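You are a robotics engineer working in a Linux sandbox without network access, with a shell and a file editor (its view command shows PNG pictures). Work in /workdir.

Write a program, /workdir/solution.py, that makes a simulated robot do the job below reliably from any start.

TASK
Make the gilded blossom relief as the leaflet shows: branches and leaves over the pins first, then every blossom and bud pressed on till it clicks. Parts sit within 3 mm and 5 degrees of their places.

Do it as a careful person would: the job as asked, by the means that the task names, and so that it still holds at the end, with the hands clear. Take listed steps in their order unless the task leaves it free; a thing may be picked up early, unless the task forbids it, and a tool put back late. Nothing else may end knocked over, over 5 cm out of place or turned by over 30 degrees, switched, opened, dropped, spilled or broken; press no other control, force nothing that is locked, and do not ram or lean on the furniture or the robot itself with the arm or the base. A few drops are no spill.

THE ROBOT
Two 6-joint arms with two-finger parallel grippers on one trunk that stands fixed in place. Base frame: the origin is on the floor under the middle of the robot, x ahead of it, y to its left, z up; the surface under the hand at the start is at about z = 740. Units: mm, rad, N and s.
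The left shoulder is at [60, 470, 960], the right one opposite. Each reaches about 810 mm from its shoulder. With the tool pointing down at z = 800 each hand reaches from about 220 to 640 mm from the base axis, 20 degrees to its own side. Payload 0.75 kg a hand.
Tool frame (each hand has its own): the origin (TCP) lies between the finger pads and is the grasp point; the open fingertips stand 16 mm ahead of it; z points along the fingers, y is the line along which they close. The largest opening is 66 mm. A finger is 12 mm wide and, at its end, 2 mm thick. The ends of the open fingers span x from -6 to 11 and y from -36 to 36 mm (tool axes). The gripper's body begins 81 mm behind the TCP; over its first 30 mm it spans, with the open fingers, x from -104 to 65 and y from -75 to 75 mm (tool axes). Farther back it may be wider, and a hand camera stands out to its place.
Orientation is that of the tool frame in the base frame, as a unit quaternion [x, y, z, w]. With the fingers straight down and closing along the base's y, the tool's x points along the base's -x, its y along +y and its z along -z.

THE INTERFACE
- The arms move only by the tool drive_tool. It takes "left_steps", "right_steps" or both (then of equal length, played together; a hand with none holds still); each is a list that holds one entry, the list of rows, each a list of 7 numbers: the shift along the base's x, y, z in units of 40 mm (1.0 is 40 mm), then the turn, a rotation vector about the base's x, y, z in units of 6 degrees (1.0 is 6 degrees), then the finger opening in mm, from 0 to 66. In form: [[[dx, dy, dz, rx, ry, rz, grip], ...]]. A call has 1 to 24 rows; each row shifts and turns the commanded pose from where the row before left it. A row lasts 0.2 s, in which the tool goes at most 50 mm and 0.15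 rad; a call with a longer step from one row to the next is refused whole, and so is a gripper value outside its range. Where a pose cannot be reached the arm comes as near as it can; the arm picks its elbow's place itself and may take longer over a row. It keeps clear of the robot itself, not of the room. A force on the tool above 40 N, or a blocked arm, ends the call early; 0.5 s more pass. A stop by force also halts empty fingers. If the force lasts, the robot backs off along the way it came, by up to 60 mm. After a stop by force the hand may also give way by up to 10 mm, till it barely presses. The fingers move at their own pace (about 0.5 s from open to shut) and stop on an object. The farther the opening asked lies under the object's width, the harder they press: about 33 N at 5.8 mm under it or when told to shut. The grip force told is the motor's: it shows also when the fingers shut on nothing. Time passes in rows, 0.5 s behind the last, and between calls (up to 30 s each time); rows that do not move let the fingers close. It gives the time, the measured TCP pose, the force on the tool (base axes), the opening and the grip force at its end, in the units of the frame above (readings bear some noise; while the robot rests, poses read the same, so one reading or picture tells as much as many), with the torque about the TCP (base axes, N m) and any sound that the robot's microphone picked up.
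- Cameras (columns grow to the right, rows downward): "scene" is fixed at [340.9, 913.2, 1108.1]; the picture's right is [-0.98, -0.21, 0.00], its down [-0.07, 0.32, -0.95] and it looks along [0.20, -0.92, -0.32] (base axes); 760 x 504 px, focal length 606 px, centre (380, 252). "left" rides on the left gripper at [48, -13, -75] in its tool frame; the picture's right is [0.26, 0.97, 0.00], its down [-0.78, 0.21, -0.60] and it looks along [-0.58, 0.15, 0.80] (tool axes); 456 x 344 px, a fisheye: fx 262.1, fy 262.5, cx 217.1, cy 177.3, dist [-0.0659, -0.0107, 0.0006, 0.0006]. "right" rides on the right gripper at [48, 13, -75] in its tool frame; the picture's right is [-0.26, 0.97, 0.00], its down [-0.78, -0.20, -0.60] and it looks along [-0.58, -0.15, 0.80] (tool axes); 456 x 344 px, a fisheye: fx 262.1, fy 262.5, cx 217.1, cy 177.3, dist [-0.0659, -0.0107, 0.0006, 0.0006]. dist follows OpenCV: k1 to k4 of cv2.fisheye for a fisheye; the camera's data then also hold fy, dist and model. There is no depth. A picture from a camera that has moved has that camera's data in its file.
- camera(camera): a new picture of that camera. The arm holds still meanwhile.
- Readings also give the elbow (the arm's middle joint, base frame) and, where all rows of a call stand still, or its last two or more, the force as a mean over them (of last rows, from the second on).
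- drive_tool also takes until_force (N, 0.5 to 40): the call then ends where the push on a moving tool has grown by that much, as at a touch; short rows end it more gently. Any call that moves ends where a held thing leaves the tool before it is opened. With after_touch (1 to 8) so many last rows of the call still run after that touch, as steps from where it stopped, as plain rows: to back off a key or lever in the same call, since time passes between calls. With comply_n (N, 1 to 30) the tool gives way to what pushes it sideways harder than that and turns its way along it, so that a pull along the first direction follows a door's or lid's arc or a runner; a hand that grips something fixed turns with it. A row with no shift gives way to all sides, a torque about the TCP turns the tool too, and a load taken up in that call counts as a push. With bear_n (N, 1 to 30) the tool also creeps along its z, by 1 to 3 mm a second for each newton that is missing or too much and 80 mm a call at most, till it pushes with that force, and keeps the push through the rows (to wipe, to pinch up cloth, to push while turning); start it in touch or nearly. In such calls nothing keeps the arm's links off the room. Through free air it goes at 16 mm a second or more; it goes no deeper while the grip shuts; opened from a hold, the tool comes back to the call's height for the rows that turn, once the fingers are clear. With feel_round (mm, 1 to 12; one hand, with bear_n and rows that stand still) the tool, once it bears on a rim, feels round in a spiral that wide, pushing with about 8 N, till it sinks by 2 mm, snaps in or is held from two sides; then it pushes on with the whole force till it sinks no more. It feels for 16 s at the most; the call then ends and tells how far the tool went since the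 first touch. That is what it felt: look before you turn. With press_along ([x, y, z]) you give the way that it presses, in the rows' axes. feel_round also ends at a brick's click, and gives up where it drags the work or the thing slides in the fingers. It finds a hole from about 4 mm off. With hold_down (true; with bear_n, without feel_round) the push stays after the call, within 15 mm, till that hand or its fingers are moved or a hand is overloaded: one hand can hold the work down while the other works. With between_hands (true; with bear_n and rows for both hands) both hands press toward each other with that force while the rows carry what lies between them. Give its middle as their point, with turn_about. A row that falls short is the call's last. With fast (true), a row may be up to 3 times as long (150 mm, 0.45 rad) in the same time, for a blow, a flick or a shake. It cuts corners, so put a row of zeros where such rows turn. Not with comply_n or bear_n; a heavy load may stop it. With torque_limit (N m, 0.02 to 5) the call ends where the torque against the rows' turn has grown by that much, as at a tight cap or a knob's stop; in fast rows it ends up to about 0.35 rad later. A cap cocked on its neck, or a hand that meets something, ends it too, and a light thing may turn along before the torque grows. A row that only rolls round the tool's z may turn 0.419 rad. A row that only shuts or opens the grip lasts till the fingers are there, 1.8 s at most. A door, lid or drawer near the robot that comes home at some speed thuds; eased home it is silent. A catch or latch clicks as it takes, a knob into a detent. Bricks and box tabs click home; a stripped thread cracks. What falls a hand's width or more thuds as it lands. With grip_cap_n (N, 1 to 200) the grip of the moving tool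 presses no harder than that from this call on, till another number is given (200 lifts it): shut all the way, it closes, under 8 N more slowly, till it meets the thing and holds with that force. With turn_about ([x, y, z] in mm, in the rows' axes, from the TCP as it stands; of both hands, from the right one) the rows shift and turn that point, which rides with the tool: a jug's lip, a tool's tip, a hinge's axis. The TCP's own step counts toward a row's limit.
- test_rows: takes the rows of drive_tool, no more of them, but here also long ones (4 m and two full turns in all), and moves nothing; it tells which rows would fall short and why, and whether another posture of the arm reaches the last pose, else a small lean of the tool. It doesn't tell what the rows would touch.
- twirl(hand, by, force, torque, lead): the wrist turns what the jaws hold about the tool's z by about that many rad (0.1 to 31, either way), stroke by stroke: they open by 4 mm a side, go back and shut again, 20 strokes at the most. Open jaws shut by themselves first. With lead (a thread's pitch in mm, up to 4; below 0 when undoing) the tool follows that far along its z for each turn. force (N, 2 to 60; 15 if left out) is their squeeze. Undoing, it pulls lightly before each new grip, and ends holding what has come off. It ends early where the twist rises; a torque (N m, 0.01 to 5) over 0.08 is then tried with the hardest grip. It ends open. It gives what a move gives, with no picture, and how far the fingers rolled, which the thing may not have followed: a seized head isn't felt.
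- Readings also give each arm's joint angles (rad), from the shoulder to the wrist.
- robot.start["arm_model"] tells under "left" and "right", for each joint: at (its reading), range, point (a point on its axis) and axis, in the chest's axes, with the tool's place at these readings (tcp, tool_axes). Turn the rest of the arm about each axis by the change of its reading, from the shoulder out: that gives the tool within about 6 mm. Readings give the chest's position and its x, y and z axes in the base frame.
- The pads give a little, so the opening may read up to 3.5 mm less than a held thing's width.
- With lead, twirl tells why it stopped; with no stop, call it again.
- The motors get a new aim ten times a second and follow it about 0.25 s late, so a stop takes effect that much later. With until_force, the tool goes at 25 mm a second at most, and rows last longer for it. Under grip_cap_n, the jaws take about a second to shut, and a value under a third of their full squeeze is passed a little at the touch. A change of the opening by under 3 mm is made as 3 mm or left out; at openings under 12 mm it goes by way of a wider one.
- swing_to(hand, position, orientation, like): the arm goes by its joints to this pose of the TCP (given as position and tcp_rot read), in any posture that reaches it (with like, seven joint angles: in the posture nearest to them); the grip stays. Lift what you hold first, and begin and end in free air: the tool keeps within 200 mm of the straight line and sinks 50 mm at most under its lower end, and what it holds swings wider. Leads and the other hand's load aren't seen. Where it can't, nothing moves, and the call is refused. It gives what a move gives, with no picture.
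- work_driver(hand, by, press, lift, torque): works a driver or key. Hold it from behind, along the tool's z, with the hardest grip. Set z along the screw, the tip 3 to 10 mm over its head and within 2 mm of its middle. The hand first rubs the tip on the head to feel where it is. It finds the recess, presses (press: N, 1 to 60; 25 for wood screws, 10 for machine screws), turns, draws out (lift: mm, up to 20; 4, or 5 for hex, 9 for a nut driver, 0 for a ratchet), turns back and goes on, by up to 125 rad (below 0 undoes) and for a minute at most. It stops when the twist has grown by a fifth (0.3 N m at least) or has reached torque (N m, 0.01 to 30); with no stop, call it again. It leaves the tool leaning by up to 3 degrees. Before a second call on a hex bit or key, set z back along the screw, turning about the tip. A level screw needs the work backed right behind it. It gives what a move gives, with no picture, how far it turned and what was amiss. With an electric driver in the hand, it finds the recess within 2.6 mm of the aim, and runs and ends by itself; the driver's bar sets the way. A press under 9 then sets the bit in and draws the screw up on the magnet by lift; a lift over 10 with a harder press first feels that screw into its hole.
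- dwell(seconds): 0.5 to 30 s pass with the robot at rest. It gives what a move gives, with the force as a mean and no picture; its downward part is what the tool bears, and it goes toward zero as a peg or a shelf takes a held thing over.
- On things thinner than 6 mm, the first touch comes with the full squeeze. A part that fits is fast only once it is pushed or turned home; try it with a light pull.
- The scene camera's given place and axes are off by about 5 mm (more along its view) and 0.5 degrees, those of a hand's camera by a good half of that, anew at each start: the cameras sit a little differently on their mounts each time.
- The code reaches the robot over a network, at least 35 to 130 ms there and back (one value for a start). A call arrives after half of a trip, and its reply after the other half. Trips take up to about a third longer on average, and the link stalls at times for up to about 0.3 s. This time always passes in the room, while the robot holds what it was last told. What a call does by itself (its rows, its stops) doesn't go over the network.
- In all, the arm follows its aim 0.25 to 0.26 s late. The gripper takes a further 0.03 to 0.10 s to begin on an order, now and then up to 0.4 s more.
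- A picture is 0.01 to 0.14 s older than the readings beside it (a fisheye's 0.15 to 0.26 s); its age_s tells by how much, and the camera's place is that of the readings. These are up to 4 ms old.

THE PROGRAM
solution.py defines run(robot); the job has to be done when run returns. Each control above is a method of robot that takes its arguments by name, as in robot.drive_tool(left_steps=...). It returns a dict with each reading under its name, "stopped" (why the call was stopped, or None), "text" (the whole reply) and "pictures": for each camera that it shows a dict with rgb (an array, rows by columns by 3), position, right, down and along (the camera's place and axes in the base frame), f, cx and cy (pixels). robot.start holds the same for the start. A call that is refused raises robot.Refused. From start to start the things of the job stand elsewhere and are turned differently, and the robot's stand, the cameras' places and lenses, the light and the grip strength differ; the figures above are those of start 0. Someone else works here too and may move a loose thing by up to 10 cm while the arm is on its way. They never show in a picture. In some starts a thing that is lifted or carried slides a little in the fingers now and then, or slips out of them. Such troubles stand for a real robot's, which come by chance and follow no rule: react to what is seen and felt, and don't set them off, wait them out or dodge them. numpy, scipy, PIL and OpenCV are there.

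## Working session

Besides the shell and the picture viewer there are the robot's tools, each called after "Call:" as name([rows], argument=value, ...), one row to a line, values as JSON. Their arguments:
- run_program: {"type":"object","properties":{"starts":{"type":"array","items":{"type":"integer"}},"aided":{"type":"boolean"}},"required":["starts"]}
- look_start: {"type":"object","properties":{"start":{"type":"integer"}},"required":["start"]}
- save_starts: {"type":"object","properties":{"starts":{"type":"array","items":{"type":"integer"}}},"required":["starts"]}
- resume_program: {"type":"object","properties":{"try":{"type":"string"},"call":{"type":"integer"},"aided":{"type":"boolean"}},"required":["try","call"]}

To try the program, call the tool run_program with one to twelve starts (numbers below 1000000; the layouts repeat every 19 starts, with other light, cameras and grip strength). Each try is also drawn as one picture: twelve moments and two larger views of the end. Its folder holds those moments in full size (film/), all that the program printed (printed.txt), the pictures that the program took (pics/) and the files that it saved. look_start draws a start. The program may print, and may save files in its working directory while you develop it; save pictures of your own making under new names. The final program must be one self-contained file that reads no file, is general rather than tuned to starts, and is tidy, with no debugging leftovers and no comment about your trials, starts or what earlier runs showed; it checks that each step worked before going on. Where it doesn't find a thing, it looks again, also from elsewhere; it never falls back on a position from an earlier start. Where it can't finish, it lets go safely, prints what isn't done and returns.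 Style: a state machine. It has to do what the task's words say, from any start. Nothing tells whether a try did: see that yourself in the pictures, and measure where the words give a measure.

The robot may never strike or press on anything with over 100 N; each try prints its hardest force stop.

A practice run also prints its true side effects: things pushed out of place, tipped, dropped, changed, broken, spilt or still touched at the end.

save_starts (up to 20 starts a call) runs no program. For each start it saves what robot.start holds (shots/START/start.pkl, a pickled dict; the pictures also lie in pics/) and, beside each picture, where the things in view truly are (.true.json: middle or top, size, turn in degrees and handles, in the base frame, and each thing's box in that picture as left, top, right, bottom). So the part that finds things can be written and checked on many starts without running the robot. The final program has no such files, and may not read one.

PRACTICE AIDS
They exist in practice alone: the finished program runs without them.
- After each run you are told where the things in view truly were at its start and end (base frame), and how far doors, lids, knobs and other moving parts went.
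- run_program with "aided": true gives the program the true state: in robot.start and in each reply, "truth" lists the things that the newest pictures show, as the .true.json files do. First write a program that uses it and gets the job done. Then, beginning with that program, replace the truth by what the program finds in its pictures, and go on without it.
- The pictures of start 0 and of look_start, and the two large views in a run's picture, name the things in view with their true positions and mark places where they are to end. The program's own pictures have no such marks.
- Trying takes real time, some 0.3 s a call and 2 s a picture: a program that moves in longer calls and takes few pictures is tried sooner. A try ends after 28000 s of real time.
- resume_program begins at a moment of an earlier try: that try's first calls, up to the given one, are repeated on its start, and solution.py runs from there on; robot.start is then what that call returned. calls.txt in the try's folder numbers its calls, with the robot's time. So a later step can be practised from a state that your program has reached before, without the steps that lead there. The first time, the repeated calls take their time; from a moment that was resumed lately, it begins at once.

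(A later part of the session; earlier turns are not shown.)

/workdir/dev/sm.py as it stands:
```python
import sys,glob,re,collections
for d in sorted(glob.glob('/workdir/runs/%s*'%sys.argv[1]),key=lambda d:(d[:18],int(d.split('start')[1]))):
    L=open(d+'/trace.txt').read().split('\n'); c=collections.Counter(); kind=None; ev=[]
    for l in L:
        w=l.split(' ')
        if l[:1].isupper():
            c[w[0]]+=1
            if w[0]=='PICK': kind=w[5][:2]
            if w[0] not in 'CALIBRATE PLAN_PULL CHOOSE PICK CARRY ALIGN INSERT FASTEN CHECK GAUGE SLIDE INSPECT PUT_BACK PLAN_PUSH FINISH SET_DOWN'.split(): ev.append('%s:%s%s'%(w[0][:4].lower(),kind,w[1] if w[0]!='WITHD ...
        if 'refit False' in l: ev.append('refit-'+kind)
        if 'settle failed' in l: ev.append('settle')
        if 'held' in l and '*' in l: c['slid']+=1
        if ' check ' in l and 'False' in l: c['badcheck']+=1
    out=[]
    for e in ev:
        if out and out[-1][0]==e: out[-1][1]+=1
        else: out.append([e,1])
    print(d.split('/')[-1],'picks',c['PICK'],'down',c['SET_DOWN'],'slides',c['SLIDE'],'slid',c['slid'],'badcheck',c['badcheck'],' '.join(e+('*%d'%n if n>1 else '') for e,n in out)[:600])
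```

Call:
run_program(starts=[58,59,60,61,62,63,64,65,66,67,68,69], aided=true)

```text
start 58: the program ran to its end; ended at 1495 s after 1274 calls; force stops 0; side effects: none; picture: runs/037_start58/film.png
truly, at the start (base frame, mm): gilded panel middle [514.0, 31.0, 758.0], turned -76.0 degrees; thick branch middle [413.0, 306.0, 744.0], turned -114.0 degrees; long branch middle [595.0, 317.0, 744.0], turned -124.0 degrees; forked branch middle [472.0, 494.0, 744.0], turned -48.0 degrees; bent branch middle [517.0, 322.0, 744.0], turned -93.0 degrees; leaf rosette middle [701.0, 186.0, 744.0], turned -89.0 degrees; leaf rosette middle [639.0, 240.0, 744.0], turned -98.0 degrees; leaf rosette middle [715.0, 268.0, 744.0], turned -63.0 degrees; white blossom middle [396.0, -201.0, 747.0], turned -76.0 degrees; white blossom middle [519.0, -263.0, 747.0], turned -46.0 degrees; white blossom middle [456.0, -198.0, 747.0], turned -67.0 degrees; white blossom middle [326.0, -405.0, 747.0], turned 39.0 degrees; white blossom middle [682.0, -204.0, 747.0], turned 34.0 degrees; pink blossom middle [460.0, -307.0, 747.0], turned 60.0 degrees; pink blossom middle [530.0, -355.0, 747.0], turned 98.0 degrees; pink blossom middle [575.0, -175.0, 747.0], turned 114.0 degrees
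truly, at the end (base frame, mm): gilded panel middle [510.0, 30.0, 758.0], turned -80.0 degrees; thick branch middle [437.0, 99.0, 764.0], turned -80.0 degrees; long branch middle [559.0, -25.0, 764.0], turned -80.0 degrees; forked branch middle [522.0, 111.0, 764.0], turned -80.0 degrees; bent branch middle [479.0, -36.0, 764.0], turned -80.0 degrees; leaf rosette middle [524.0, -54.0, 764.0], turned -140.0 degrees; leaf rosette middle [565.0, 60.0, 764.0], turned -140.0 degrees; leaf rosette middle [417.0, 55.0, 764.0], turned 159.0 degrees; white blossom middle [572.0, -35.0, 776.0], turned -9.0 degrees; white blossom middle [424.0, 122.0, 776.0], turned 64.0 degrees; white blossom middle [461.0, -4.0, 776.0], turned -9.0 degrees; white blossom middle [468.0, 69.0, 776.0], turned 135.0 degrees; pink blossom middle [476.0, -67.0, 776.0], turned 135.0 degrees; pink blossom middle [599.0, 15.0, 776.0], turned 136.0 degrees; pink blossom middle [490.0, 116.0, 776.0], turned -153.0 degrees; pink blossom middle [522.0, 12.0, 776.0], turned -81.0 degrees
The relief is made.
calls 1274 views 190 clock 1495.0 cpu 77 wall 1524

start 59: the program ran to its end; ended at 1300 s after 1111 calls; force stops 0; side effects: none; picture: runs/037_start59/film.png
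truly, at the start (base frame, mm): gilded panel middle [550.0, 16.0, 758.0], turned -92.0 degrees; thick branch middle [382.0, 278.0, 744.0], turned -149.0 degrees; long branch middle [622.0, 291.0, 744.0], turned -122.0 degrees; forked branch middle [441.0, 474.0, 744.0], turned -101.0 degrees; bent branch middle [510.0, 308.0, 744.0], turned -85.0 degrees; leaf rosette middle [696.0, 214.0, 744.0], turned -89.0 degrees; leaf rosette middle [686.0, 289.0, 744.0], turned -63.0 degrees; leaf rosette middle [680.0, 388.0, 744.0], turned -32.0 degrees; white blossom middle [355.0, -162.0, 747.0], turned -67.0 degrees; white blossom middle [447.0, -190.0, 747.0], turned -29.0 degrees; white blossom middle [502.0, -255.0, 747.0], turned -4.0 degrees; white blossom middle [428.0, -422.0, 747.0], turned -25.0 degrees; white blossom middle [642.0, -221.0, 747.0], turned 20.0 degrees; pink blossom middle [440.0, -249.0, 747.0], turned 65.0 degrees; pink blossom middle [564.0, -309.0, 747.0], turned 107.0 degrees; pink blossom middle [576.0, -219.0, 747.0], turned 109.0 degrees
truly, at the end (base frame, mm): gilded panel middle [543.0, 5.0, 758.0], turned -91.0 degrees; thick branch middle [484.0, 87.0, 764.0], turned -91.0 degrees; long branch middle [580.0, -59.0, 764.0], turned -91.0 degrees; forked branch middle [570.0, 82.0, 764.0], turned -91.0 degrees; bent branch middle [499.0, -55.0, 764.0], turned -91.0 degrees; leaf rosette middle [541.0, -80.0, 764.0], turned -151.0 degrees; leaf rosette middle [602.0, 24.0, 764.0], turned -90.0 degrees; leaf rosette middle [456.0, 46.0, 764.0], turned -150.0 degrees; white blossom middle [509.0, 50.0, 776.0], turned -19.0 degrees; white blossom middle [591.0, -71.0, 776.0], turned 52.0 degrees; white blossom middle [475.0, 111.0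, 776.0], turned 54.0 degrees; white blossom middle [487.0, -19.0, 776.0], turned 52.0 degrees; pink blossom middle [550.0, -15.0, 776.0], turned 124.0 degrees; pink blossom middle [627.0, -27.0, 776.0], turned 125.0 degrees; pink blossom middle [539.0, 93.0, 776.0], turned 124.0 degrees; pink blossom middle [581.0, 129.0, 776.0], turned -164.0 degrees
The relief is made.
calls 1111 views 169 clock 1300.4 cpu 59 wall 1331

start 60: the program ran to its end; ended at 1238 s after 1069 calls; force stops 0; side effects: none; picture: runs/037_start60/film.png
truly, at the start (base frame, mm): gilded panel middle [549.0, 2.0, 758.0], turned -90.0 degrees; thick branch middle [470.0, 272.0, 744.0], turned -101.0 degrees; long branch middle [631.0, 319.0, 744.0], turned -113.0 degrees; forked branch middle [503.0, 479.0, 744.0], turned -71.0 degrees; bent branch middle [404.0, 299.0, 744.0], turned -102.0 degrees; leaf rosette middle [634.0, 207.0, 744.0], turned -76.0 degrees; leaf rosette middle [729.0, 231.0, 744.0], turned -71.0 degrees; leaf rosette middle [674.0, 308.0, 744.0], turned -75.0 degrees; white blossom middle [341.0, -80.0, 747.0], turned -120.0 degrees; white blossom middle [532.0, -265.0, 747.0], turned -63.0 degrees; white blossom middle [687.0, -340.0, 747.0], turned -60.0 degrees; white blossom middle [396.0, -397.0, 747.0], turned -32.0 degrees; white blossom middle [644.0, -228.0, 747.0], turned 36.0 degrees; pink blossom middle [372.0, -168.0, 747.0], turned 45.0 degrees; pink blossom middle [580.0, -326.0, 747.0], turned 83.0 degrees; pink blossom middle [582.0, -206.0, 747.0], turned 122.0 degrees
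truly, at the end (base frame, mm): gilded panel middle [548.0, -8.0, 758.0], turned -92.0 degrees; thick branch middle [491.0, 74.0, 764.0], turned -92.0 degrees; long branch middle [584.0, -73.0, 764.0], turned -92.0 degrees; forked branch middle [576.0, 68.0, 764.0], turned -92.0 degrees; bent branch middle [503.0, -67.0, 764.0], turned -92.0 degrees; leaf rosette middle [462.0, 35.0, 764.0], turned -151.0 degrees; leaf rosette middle [544.0, -93.0, 764.0], turned 28.0 degrees; leaf rosette middle [608.0, 9.0, 764.0], turned -92.0 degrees; white blossom middle [515.0, 38.0, 776.0], turned -91.0 degrees; white blossom middle [492.0, -31.0, 776.0], turned -20.0 degrees; white blossom middle [606.0, 64.0, 776.0], turned -20.0 degrees; white blossom middle [595.0, -85.0, 776.0], turned 52.0 degrees; white blossom middle [482.0, 99.0, 776.0], turned 125.0 degrees; pink blossom middle [632.0, -42.0, 776.0], turned 52.0 degrees; pink blossom middle [546.0, 80.0, 776.0], turned 123.0 degrees; pink blossom middle [589.0, 115.0, 776.0], turned -165.0 degrees
The relief is made.
calls 1069 views 173 clock 1238.2 cpu 64 wall 1260

start 61: the program ran to its end; ended at 1246 s after 1096 calls; force stops 0; side effects: none; picture: runs/037_start61/film.png
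truly, at the start (base frame, mm): gilded panel middle [496.0, 16.0, 758.0], turned -96.0 degrees; thick branch middle [407.0, 276.0, 744.0], turned -118.0 degrees; long branch middle [623.0, 295.0, 744.0], turned -136.0 degrees; forked branch middle [408.0, 445.0, 744.0], turned -94.0 degrees; bent branch middle [582.0, 341.0, 744.0], turned -101.0 degrees; leaf rosette middle [660.0, 167.0, 744.0], turned -67.0 degrees; leaf rosette middle [675.0, 239.0, 744.0], turned -73.0 degrees; leaf rosette middle [709.0, 382.0, 744.0], turned -25.0 degrees; white blossom middle [449.0, -183.0, 747.0], turned -91.0 degrees; white blossom middle [512.0, -266.0, 747.0], turned -64.0 degrees; white blossom middle [656.0, -364.0, 747.0], turned -33.0 degrees; white blossom middle [329.0, -276.0, 747.0], turned 10.0 degrees; white blossom middle [574.0, -262.0, 747.0], turned 33.0 degrees; pink blossom middle [449.0, -246.0, 747.0], turned 36.0 degrees; pink blossom middle [562.0, -341.0, 747.0], turned 79.0 degrees; pink blossom middle [647.0, -185.0, 747.0], turned 128.0 degrees
truly, at the end (base frame, mm): gilded panel middle [495.0, 1.0, 758.0], turned -92.0 degrees; thick branch middle [437.0, 83.0, 764.0], turned -92.0 degrees; long branch middle [532.0, -63.0, 764.0], turned -92.0 degrees; forked branch middle [523.0, 78.0, 764.0], turned -92.0 degrees; bent branch middle [451.0, -58.0, 764.0], turned -92.0 degrees; leaf rosette middle [492.0, -84.0, 764.0], turned -152.0 degrees; leaf rosette middle [555.0, 19.0, 764.0], turned -91.0 degrees; leaf rosette middle [409.0, 43.0, 764.0], turned -151.0 degrees; white blossom middle [544.0, -76.0, 776.0], turned -20.0 degrees; white blossom middle [462.0, 47.0, 776.0], turned 53.0 degrees; white blossom middle [553.0, 74.0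, 776.0], turned -20.0 degrees; white blossom middle [440.0, -23.0, 776.0], turned 52.0 degrees; white blossom middle [428.0, 108.0, 776.0], turned 126.0 degrees; pink blossom middle [503.0, -19.0, 776.0], turned 124.0 degrees; pink blossom middle [493.0, 89.0, 776.0], turned 124.0 degrees; pink blossom middle [535.0, 125.0, 776.0], turned -163.0 degrees
The relief is made.
calls 1096 views 165 clock 1245.6 cpu 53 wall 1279

start 62: the program ran to its end; ended at 1311 s after 1103 calls; force stops 0; side effects: none; picture: runs/037_start62/film.png
truly, at the start (base frame, mm): gilded panel middle [496.0, 37.0, 758.0], turned -83.0 degrees; thick branch middle [438.0, 298.0, 744.0], turned -114.0 degrees; long branch middle [595.0, 317.0, 744.0], turned -124.0 degrees; forked branch middle [489.0, 496.0, 744.0], turned -77.0 degrees; bent branch middle [527.0, 316.0, 744.0], turned -98.0 degrees; leaf rosette middle [669.0, 215.0, 744.0], turned -109.0 degrees; leaf rosette middle [664.0, 294.0, 744.0], turned -79.0 degrees; leaf rosette middle [724.0, 319.0, 744.0], turned -68.0 degrees; white blossom middle [319.0, -79.0, 747.0], turned -103.0 degrees; white blossom middle [511.0, -262.0, 747.0], turned -49.0 degrees; white blossom middle [711.0, -226.0, 747.0], turned -56.0 degrees; white blossom middle [320.0, -296.0, 747.0], turned -24.0 degrees; white blossom middle [649.0, -183.0, 747.0], turned 34.0 degrees; pink blossom middle [416.0, -191.0, 747.0], turned 72.0 degrees; pink blossom middle [515.0, -375.0, 747.0], turned 117.0 degrees; pink blossom middle [569.0, -198.0, 747.0], turned 123.0 degrees
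truly, at the end (base frame, mm): gilded panel middle [496.0, 31.0, 758.0], turned -85.0 degrees; thick branch middle [429.0, 106.0, 764.0], turned -85.0 degrees; long branch middle [540.0, -29.0, 764.0], turned -85.0 degrees; forked branch middle [515.0, 110.0, 764.0], turned -85.0 degrees; bent branch middle [460.0, -33.0, 764.0], turned -85.0 degrees; leaf rosette middle [554.0, 56.0, 764.0], turned -145.0 degrees; leaf rosette middle [503.0, -54.0, 764.0], turned -145.0 degrees; white blossom middle [444.0, 1.0, 776.0], turned -85.0 degrees; white blossom middle [457.0, 73.0, 776.0], turned 60.0 degrees; white blossom middle [545.0, 110.0, 776.0], turned -13.0 degrees; white blossom middle [553.0, -39.0, 776.0], turned 58.0 degrees; pink blossom middle [454.0, -63.0, 776.0], turned 130.0 degrees; pink blossom middle [583.0, 9.0, 776.0], turned 132.0 degrees; pink blossom middle [483.0, 118.0, 776.0], turned 131.0 degrees; pink blossom middle [521.0, 158.0, 776.0], turned -157.0 degrees; pink blossom middle [506.0, 12.0, 776.0], turned -86.0 degrees
The relief is made.
calls 1103 views 174 clock 1310.7 cpu 56 wall 1353

start 63: the program ran to its end; ended at 1303 s after 1163 calls; force stops 0; side effects: none; picture: runs/037_start63/film.png
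truly, at the start (base frame, mm): gilded panel middle [524.0, 9.0, 758.0], turned -92.0 degrees; thick branch middle [341.0, 263.0, 744.0], turned -97.0 degrees; long branch middle [600.0, 310.0, 744.0], turned -143.0 degrees; forked branch middle [516.0, 468.0, 744.0], turned -90.0 degrees; bent branch middle [533.0, 282.0, 744.0], turned -84.0 degrees; leaf rosette middle [663.0, 229.0, 744.0], turned -99.0 degrees; leaf rosette middle [690.0, 295.0, 744.0], turned -65.0 degrees; leaf rosette middle [671.0, 430.0, 744.0], turned -62.0 degrees; white blossom middle [419.0, -208.0, 747.0], turned -72.0 degrees; white blossom middle [514.0, -257.0, 747.0], turned -47.0 degrees; white blossom middle [641.0, -273.0, 747.0], turned -23.0 degrees; white blossom middle [521.0, -455.0, 747.0], turned 18.0 degrees; white blossom middle [689.0, -196.0, 747.0], turned 41.0 degrees; pink blossom middle [434.0, -289.0, 747.0], turned 40.0 degrees; pink blossom middle [444.0, -358.0, 747.0], turned 94.0 degrees; pink blossom middle [570.0, -195.0, 747.0], turned 144.0 degrees
truly, at the end (base frame, mm): gilded panel middle [516.0, 5.0, 758.0], turned -94.0 degrees; thick branch middle [462.0, 90.0, 764.0], turned -94.0 degrees; long branch middle [549.0, -60.0, 764.0], turned -94.0 degrees; forked branch middle [547.0, 81.0, 764.0], turned -94.0 degrees; bent branch middle [469.0, -52.0, 764.0], turned -94.0 degrees; leaf rosette middle [577.0, 21.0, 764.0], turned -94.0 degrees; leaf rosette middle [509.0, -79.0, 764.0], turned -154.0 degrees; leaf rosette middle [432.0, 52.0, 764.0], turned -154.0 degrees; white blossom middle [561.0, -73.0, 776.0], turned -23.0 degrees; white blossom middle [460.0, -15.0, 776.0], turned -22.0 degrees; white blossom middle [455.0, 116.0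, 776.0], turned 51.0 degrees; white blossom middle [485.0, 53.0, 776.0], turned 122.0 degrees; white blossom middle [577.0, 76.0, 776.0], turned 49.0 degrees; pink blossom middle [599.0, -31.0, 776.0], turned 50.0 degrees; pink blossom middle [523.0, -15.0, 776.0], turned -167.0 degrees; pink blossom middle [561.0, 127.0, 776.0], turned -166.0 degrees
The relief is made.
calls 1163 views 175 clock 1302.7 cpu 58 wall 1374

start 64: the program ran to its end; ended at 1474 s after 1259 calls; force stops 0; side effects: none; picture: runs/037_start64/film.png
truly, at the start (base frame, mm): gilded panel middle [495.0, 49.0, 758.0], turned -89.0 degrees; thick branch middle [436.0, 299.0, 744.0], turned -121.0 degrees; long branch middle [594.0, 317.0, 744.0], turned -124.0 degrees; forked branch middle [385.0, 481.0, 744.0], turned -89.0 degrees; bent branch middle [524.0, 327.0, 744.0], turned -112.0 degrees; leaf rosette middle [677.0, 100.0, 744.0], turned -59.0 degrees; leaf rosette middle [662.0, 250.0, 744.0], turned -88.0 degrees; leaf rosette middle [695.0, 389.0, 744.0], turned -69.0 degrees; white blossom middle [409.0, -205.0, 747.0], turned -92.0 degrees; white blossom middle [519.0, -253.0, 747.0], turned -42.0 degrees; white blossom middle [703.0, -312.0, 747.0], turned -50.0 degrees; white blossom middle [430.0, -340.0, 747.0], turned 8.0 degrees; white blossom middle [650.0, -221.0, 747.0], turned 48.0 degrees; pink blossom middle [369.0, -262.0, 747.0], turned 100.0 degrees; pink blossom middle [488.0, -348.0, 747.0], turned 107.0 degrees; pink blossom middle [510.0, -141.0, 747.0], turned 132.0 degrees
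truly, at the end (base frame, mm): gilded panel middle [483.0, 45.0, 758.0], turned -81.0 degrees; thick branch middle [410.0, 115.0, 764.0], turned -81.0 degrees; long branch middle [531.0, -11.0, 764.0], turned -81.0 degrees; forked branch middle [496.0, 125.0, 764.0], turned -81.0 degrees; bent branch middle [451.0, -22.0, 764.0], turned -81.0 degrees; leaf rosette middle [496.0, -39.0, 764.0], turned -141.0 degrees; leaf rosette middle [539.0, 74.0, 764.0], turned -140.0 degrees; leaf rosette middle [390.0, 70.0, 764.0], turned 159.0 degrees; white blossom middle [441.0, 84.0, 776.0], turned -8.0 degrees; white blossom middle [544.0, -21.0, 776.0], turned 63.0 degrees; white blossom middle [525.0, 128.0, 776.0], turned -9.0 degrees; white blossom middle [433.0, 12.0, 776.0], turned 63.0 degrees; white blossom middle [397.0, 137.0, 776.0], turned 137.0 degrees; pink blossom middle [448.0, -52.0, 776.0], turned -153.0 degrees; pink blossom middle [572.0, 29.0, 776.0], turned 136.0 degrees; pink blossom middle [464.0, 131.0, 776.0], turned 135.0 degrees
The relief is made.
calls 1259 views 185 clock 1473.7 cpu 65 wall 1547

start 65: the program ran to its end; ended at 1267 s after 1052 calls; force stops 0; side effects: none; picture: runs/037_start65/film.png
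truly, at the start (base frame, mm): gilded panel middle [491.0, 0.0, 758.0], turned -93.0 degrees; thick branch middle [329.0, 292.0, 744.0], turned -143.0 degrees; long branch middle [610.0, 270.0, 744.0], turned -144.0 degrees; forked branch middle [469.0, 462.0, 744.0], turned -82.0 degrees; bent branch middle [476.0, 279.0, 744.0], turned -108.0 degrees; leaf rosette middle [676.0, 185.0, 744.0], turned -78.0 degrees; leaf rosette middle [707.0, 294.0, 744.0], turned -87.0 degrees; leaf rosette middle [644.0, 376.0, 744.0], turned -64.0 degrees; white blossom middle [318.0, -85.0, 747.0], turned -74.0 degrees; white blossom middle [512.0, -266.0, 747.0], turned -48.0 degrees; white blossom middle [683.0, -340.0, 747.0], turned -23.0 degrees; white blossom middle [311.0, -294.0, 747.0], turned 13.0 degrees; white blossom middle [652.0, -134.0, 747.0], turned 8.0 degrees; pink blossom middle [449.0, -255.0, 747.0], turned 94.0 degrees; pink blossom middle [460.0, -356.0, 747.0], turned 73.0 degrees; pink blossom middle [612.0, -205.0, 747.0], turned 105.0 degrees
truly, at the end (base frame, mm): gilded panel middle [479.0, -13.0, 758.0], turned -97.0 degrees; thick branch middle [429.0, 75.0, 764.0], turned -97.0 degrees; long branch middle [509.0, -80.0, 764.0], turned -97.0 degrees; forked branch middle [514.0, 60.0, 764.0], turned -97.0 degrees; bent branch middle [429.0, -67.0, 764.0], turned -97.0 degrees; leaf rosette middle [467.0, -97.0, 764.0], turned -159.0 degrees; leaf rosette middle [540.0, -1.0, 764.0], turned -98.0 degrees; leaf rosette middle [397.0, 37.0, 764.0], turned -157.0 degrees; white blossom middle [450.0, 36.0, 776.0], turned -25.0 degrees; white blossom middle [519.0, -94.0, 776.0], turned 46.0 degrees; white blossom middle [423.0, 100.0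, 776.0], turned 49.0 degrees; pink blossom middle [559.0, -54.0, 776.0], turned 119.0 degrees; pink blossom middle [484.0, -34.0, 776.0], turned 118.0 degrees; pink blossom middle [485.0, 75.0, 776.0], turned 118.0 degrees; pink blossom middle [530.0, 106.0, 776.0], turned -171.0 degrees; pink blossom middle [417.0, -96.0, 776.0], turned -98.0 degrees
The relief is made.
calls 1052 views 174 clock 1267.2 cpu 63 wall 1302

start 66: the program ran to its end; ended at 1460 s after 1230 calls; force stops 0; side effects: none; picture: runs/037_start66/film.png
truly, at the start (base frame, mm): gilded panel middle [494.0, 41.0, 758.0], turned -95.0 degrees; thick branch middle [314.0, 287.0, 744.0], turned -86.0 degrees; long branch middle [641.0, 328.0, 744.0], turned -108.0 degrees; forked branch middle [444.0, 441.0, 744.0], turned -90.0 degrees; bent branch middle [478.0, 300.0, 744.0], turned -103.0 degrees; leaf rosette middle [678.0, 176.0, 744.0], turned -80.0 degrees; leaf rosette middle [696.0, 241.0, 744.0], turned -37.0 degrees; leaf rosette middle [728.0, 326.0, 744.0], turned -71.0 degrees; white blossom middle [325.0, -106.0, 747.0], turned -75.0 degrees; white blossom middle [425.0, -167.0, 747.0], turned -39.0 degrees; white blossom middle [629.0, -312.0, 747.0], turned -54.0 degrees; white blossom middle [466.0, -403.0, 747.0], turned 6.0 degrees; white blossom middle [655.0, -150.0, 747.0], turned 25.0 degrees; pink blossom middle [459.0, -293.0, 747.0], turned 103.0 degrees; pink blossom middle [551.0, -256.0, 747.0], turned 94.0 degrees; pink blossom middle [575.0, -172.0, 747.0], turned 127.0 degrees
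truly, at the end (base frame, mm): gilded panel middle [499.0, 32.0, 758.0], turned -84.0 degrees; thick branch middle [431.0, 106.0, 764.0], turned -84.0 degrees; long branch middle [544.0, -28.0, 764.0], turned -84.0 degrees; forked branch middle [517.0, 111.0, 764.0], turned -84.0 degrees; bent branch middle [463.0, -33.0, 764.0], turned -84.0 degrees; leaf rosette middle [508.0, -54.0, 764.0], turned -144.0 degrees; leaf rosette middle [408.0, 62.0, 764.0], turned -24.0 degrees; leaf rosette middle [556.0, 57.0, 764.0], turned -85.0 degrees; white blossom middle [460.0, 73.0, 776.0], turned -12.0 degrees; white blossom middle [447.0, 1.0, 776.0], turned -13.0 degrees; white blossom middle [419.0, 129.0, 776.0], turned 61.0 degrees; white blossom middle [556.0, -38.0, 776.0], turned 131.0 degrees; white blossom middle [546.0, 112.0, 776.0], turned 132.0 degrees; pink blossom middle [458.0, -63.0, 776.0], turned -157.0 degrees; pink blossom middle [485.0, 119.0, 776.0], turned 132.0 degrees; pink blossom middle [522.0, 160.0, 776.0], turned 131.0 degrees
The relief is made.
calls 1230 views 197 clock 1460.2 cpu 65 wall 1413

start 67: the program ran to its end; ended at 1416 s after 1211 calls; force stops 0; side effects: none; picture: runs/037_start67/film.png
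truly, at the start (base frame, mm): gilded panel middle [506.0, 25.0, 758.0], turned -103.0 degrees; thick branch middle [322.0, 292.0, 744.0], turned -107.0 degrees; long branch middle [621.0, 318.0, 744.0], turned -140.0 degrees; forked branch middle [579.0, 472.0, 744.0], turned -72.0 degrees; bent branch middle [559.0, 303.0, 744.0], turned -110.0 degrees; leaf rosette middle [712.0, 207.0, 744.0], turned -106.0 degrees; leaf rosette middle [734.0, 280.0, 744.0], turned -56.0 degrees; leaf rosette middle [776.0, 375.0, 744.0], turned -4.0 degrees; white blossom middle [406.0, -192.0, 747.0], turned -88.0 degrees; white blossom middle [517.0, -263.0, 747.0], turned -56.0 degrees; white blossom middle [574.0, -338.0, 747.0], turned -47.0 degrees; white blossom middle [429.0, -422.0, 747.0], turned 0.0 degrees; white blossom middle [662.0, -243.0, 747.0], turned 24.0 degrees; pink blossom middle [456.0, -268.0, 747.0], turned 89.0 degrees; pink blossom middle [635.0, -350.0, 747.0], turned 118.0 degrees; pink blossom middle [587.0, -192.0, 747.0], turned 110.0 degrees
truly, at the end (base frame, mm): gilded panel middle [506.0, 22.0, 758.0], turned -91.0 degrees; thick branch middle [446.0, 103.0, 764.0], turned -91.0 degrees; long branch middle [544.0, -41.0, 764.0], turned -91.0 degrees; forked branch middle [532.0, 99.0, 764.0], turned -91.0 degrees; bent branch middle [463.0, -38.0, 764.0], turned -90.0 degrees; leaf rosette middle [566.0, 41.0, 764.0], turned -31.0 degrees; leaf rosette middle [419.0, 63.0, 764.0], turned 150.0 degrees; leaf rosette middle [505.0, -63.0, 764.0], turned -91.0 degrees; white blossom middle [471.0, 68.0, 776.0], turned -18.0 degrees; white blossom middle [451.0, -2.0, 776.0], turned -19.0 degrees; white blossom middle [437.0, 128.0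, 776.0], turned 54.0 degrees; white blossom middle [555.0, -53.0, 776.0], turned 125.0 degrees; white blossom middle [562.0, 97.0, 776.0], turned 53.0 degrees; pink blossom middle [455.0, -67.0, 776.0], turned -163.0 degrees; pink blossom middle [502.0, 110.0, 776.0], turned 125.0 degrees; pink blossom middle [543.0, 147.0, 776.0], turned 127.0 degrees
The relief is made.
calls 1211 views 200 clock 1416.1 cpu 73 wall 1411

start 68: the program ran to its end; ended at 1361 s after 1158 calls; force stops 0; side effects: none; picture: runs/037_start68/film.png
truly, at the start (base frame, mm): gilded panel middle [559.0, 9.0, 758.0], turned -88.0 degrees; thick branch middle [307.0, 187.0, 744.0], turned -99.0 degrees; long branch middle [615.0, 318.0, 744.0], turned -145.0 degrees; forked branch middle [599.0, 494.0, 744.0], turned -103.0 degrees; bent branch middle [434.0, 259.0, 744.0], turned -71.0 degrees; leaf rosette middle [707.0, 215.0, 744.0], turned -93.0 degrees; leaf rosette middle [554.0, 377.0, 744.0], turned -36.0 degrees; leaf rosette middle [702.0, 360.0, 744.0], turned -31.0 degrees; white blossom middle [404.0, -81.0, 747.0], turned -103.0 degrees; white blossom middle [396.0, -198.0, 747.0], turned -35.0 degrees; white blossom middle [663.0, -314.0, 747.0], turned -9.0 degrees; white blossom middle [511.0, -434.0, 747.0], turned 29.0 degrees; white blossom middle [649.0, -189.0, 747.0], turned 19.0 degrees; pink blossom middle [312.0, -182.0, 747.0], turned 54.0 degrees; pink blossom middle [493.0, -349.0, 747.0], turned 107.0 degrees; pink blossom middle [584.0, -190.0, 747.0], turned 113.0 degrees
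truly, at the end (base frame, mm): gilded panel middle [552.0, 1.0, 758.0], turned -95.0 degrees; thick branch middle [498.0, 86.0, 764.0], turned -95.0 degrees; long branch middle [585.0, -64.0, 764.0], turned -95.0 degrees; forked branch middle [584.0, 77.0, 764.0], turned -95.0 degrees; bent branch middle [505.0, -56.0, 764.0], turned -94.0 degrees; leaf rosette middle [545.0, -83.0, 764.0], turned -155.0 degrees; leaf rosette middle [468.0, 48.0, 764.0], turned -94.0 degrees; leaf rosette middle [613.0, 16.0, 764.0], turned -94.0 degrees; white blossom middle [495.0, -19.0, 776.0], turned -95.0 degrees; white blossom middle [596.0, -77.0, 776.0], turned 49.0 degrees; white blossom middle [613.0, 72.0, 776.0], turned 50.0 degrees; white blossom middle [521.0, 49.0, 776.0], turned 121.0 degrees; white blossom middle [491.0, 112.0, 776.0], turned 122.0 degrees; pink blossom middle [495.0, -84.0, 776.0], turned 121.0 degrees; pink blossom middle [598.0, 123.0, 776.0], turned -167.0 degrees; pink blossom middle [634.0, -35.0, 776.0], turned 122.0 degrees
The relief is made.
calls 1158 views 183 clock 1361.1 cpu 61 wall 1382

start 69: the program ran to its end; ended at 1374 s after 1165 calls; force stops 0; side effects: none; picture: runs/037_start69/film.png
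truly, at the start (base frame, mm): gilded panel middle [542.0, 21.0, 758.0], turned -92.0 degrees; thick branch middle [396.0, 304.0, 744.0], turned -130.0 degrees; long branch middle [631.0, 309.0, 744.0], turned -115.0 degrees; forked branch middle [594.0, 466.0, 744.0], turned -81.0 degrees; bent branch middle [512.0, 306.0, 744.0], turned -91.0 degrees; leaf rosette middle [699.0, 138.0, 744.0], turned -87.0 degrees; leaf rosette middle [760.0, 298.0, 744.0], turned -42.0 degrees; leaf rosette middle [750.0, 387.0, 744.0], turned -57.0 degrees; white blossom middle [449.0, -211.0, 747.0], turned -91.0 degrees; white blossom middle [388.0, -171.0, 747.0], turned -83.0 degrees; white blossom middle [587.0, -338.0, 747.0], turned -32.0 degrees; white blossom middle [515.0, -382.0, 747.0], turned 5.0 degrees; white blossom middle [642.0, -225.0, 747.0], turned 36.0 degrees; pink blossom middle [444.0, -314.0, 747.0], turned 40.0 degrees; pink blossom middle [461.0, -371.0, 747.0], turned 102.0 degrees; pink blossom middle [571.0, -182.0, 747.0], turned 96.0 degrees
truly, at the end (base frame, mm): gilded panel middle [535.0, 5.0, 758.0], turned -89.0 degrees; thick branch middle [473.0, 85.0, 764.0], turned -89.0 degrees; long branch middle [574.0, -58.0, 764.0], turned -89.0 degrees; forked branch middle [559.0, 83.0, 764.0], turned -89.0 degrees; bent branch middle [493.0, -56.0, 764.0], turned -89.0 degrees; leaf rosette middle [535.0, -80.0, 764.0], turned -149.0 degrees; leaf rosette middle [594.0, 25.0, 764.0], turned 151.0 degrees; leaf rosette middle [447.0, 44.0, 764.0], turned 151.0 degrees; white blossom middle [586.0, -70.0, 776.0], turned -18.0 degrees; white blossom middle [500.0, 49.0, 776.0], turned -16.0 degrees; white blossom middle [464.0, 109.0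, 776.0], turned 57.0 degrees; white blossom middle [480.0, -21.0, 776.0], turned 54.0 degrees; white blossom middle [589.0, 80.0, 776.0], turned 128.0 degrees; pink blossom middle [543.0, -15.0, 776.0], turned 126.0 degrees; pink blossom middle [486.0, -86.0, 776.0], turned -162.0 degrees; pink blossom middle [620.0, -24.0, 776.0], turned 127.0 degrees
The relief is made.
calls 1165 views 180 clock 1373.6 cpu 57 wall 1379
```

```bash
cd /workdir/dev; python3 sm.py 037 | head -80
```

```text
037_start58 picks 27 down 5 slides 5 slid 15 badcheck 0 with:lo with:le refit-le hunt:le#431 settle refit-pi hunt:pi#918 with:bu*2
037_start59 picks 24 down 4 slides 5 slid 7 badcheck 1 
037_start60 picks 25 down 4 slides 5 slid 6 badcheck 1 refit-le hunt:le#346
037_start61 picks 23 down 3 slides 4 slid 5 badcheck 1 sear:None#51 with:fo with:le
037_start62 picks 25 down 5 slides 5 slid 3 badcheck 2 
037_start63 picks 24 down 4 slides 5 slid 10 badcheck 3 with:pi*3
037_start64 picks 25 down 4 slides 5 slid 10 badcheck 1 sear:None#51 with:fo with:wh*3 with:pi*3 with:bu refit-bu hunt:bu#1093
037_start65 picks 23 down 3 slides 3 slid 6 badcheck 1 sear:None#51 with:pi
037_start66 picks 27 down 7 slides 6 slid 12 badcheck 3 sear:None#51
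037_start67 picks 25 down 5 slides 5 slid 8 badcheck 1 sear:None#51 sear:be#346
037_start68 picks 27 down 7 slides 5 slid 9 badcheck 3 with:pi with:bu
037_start69 picks 28 down 6 slides 5 slid 6 badcheck 1 sear:None#51 settle with:pi
```

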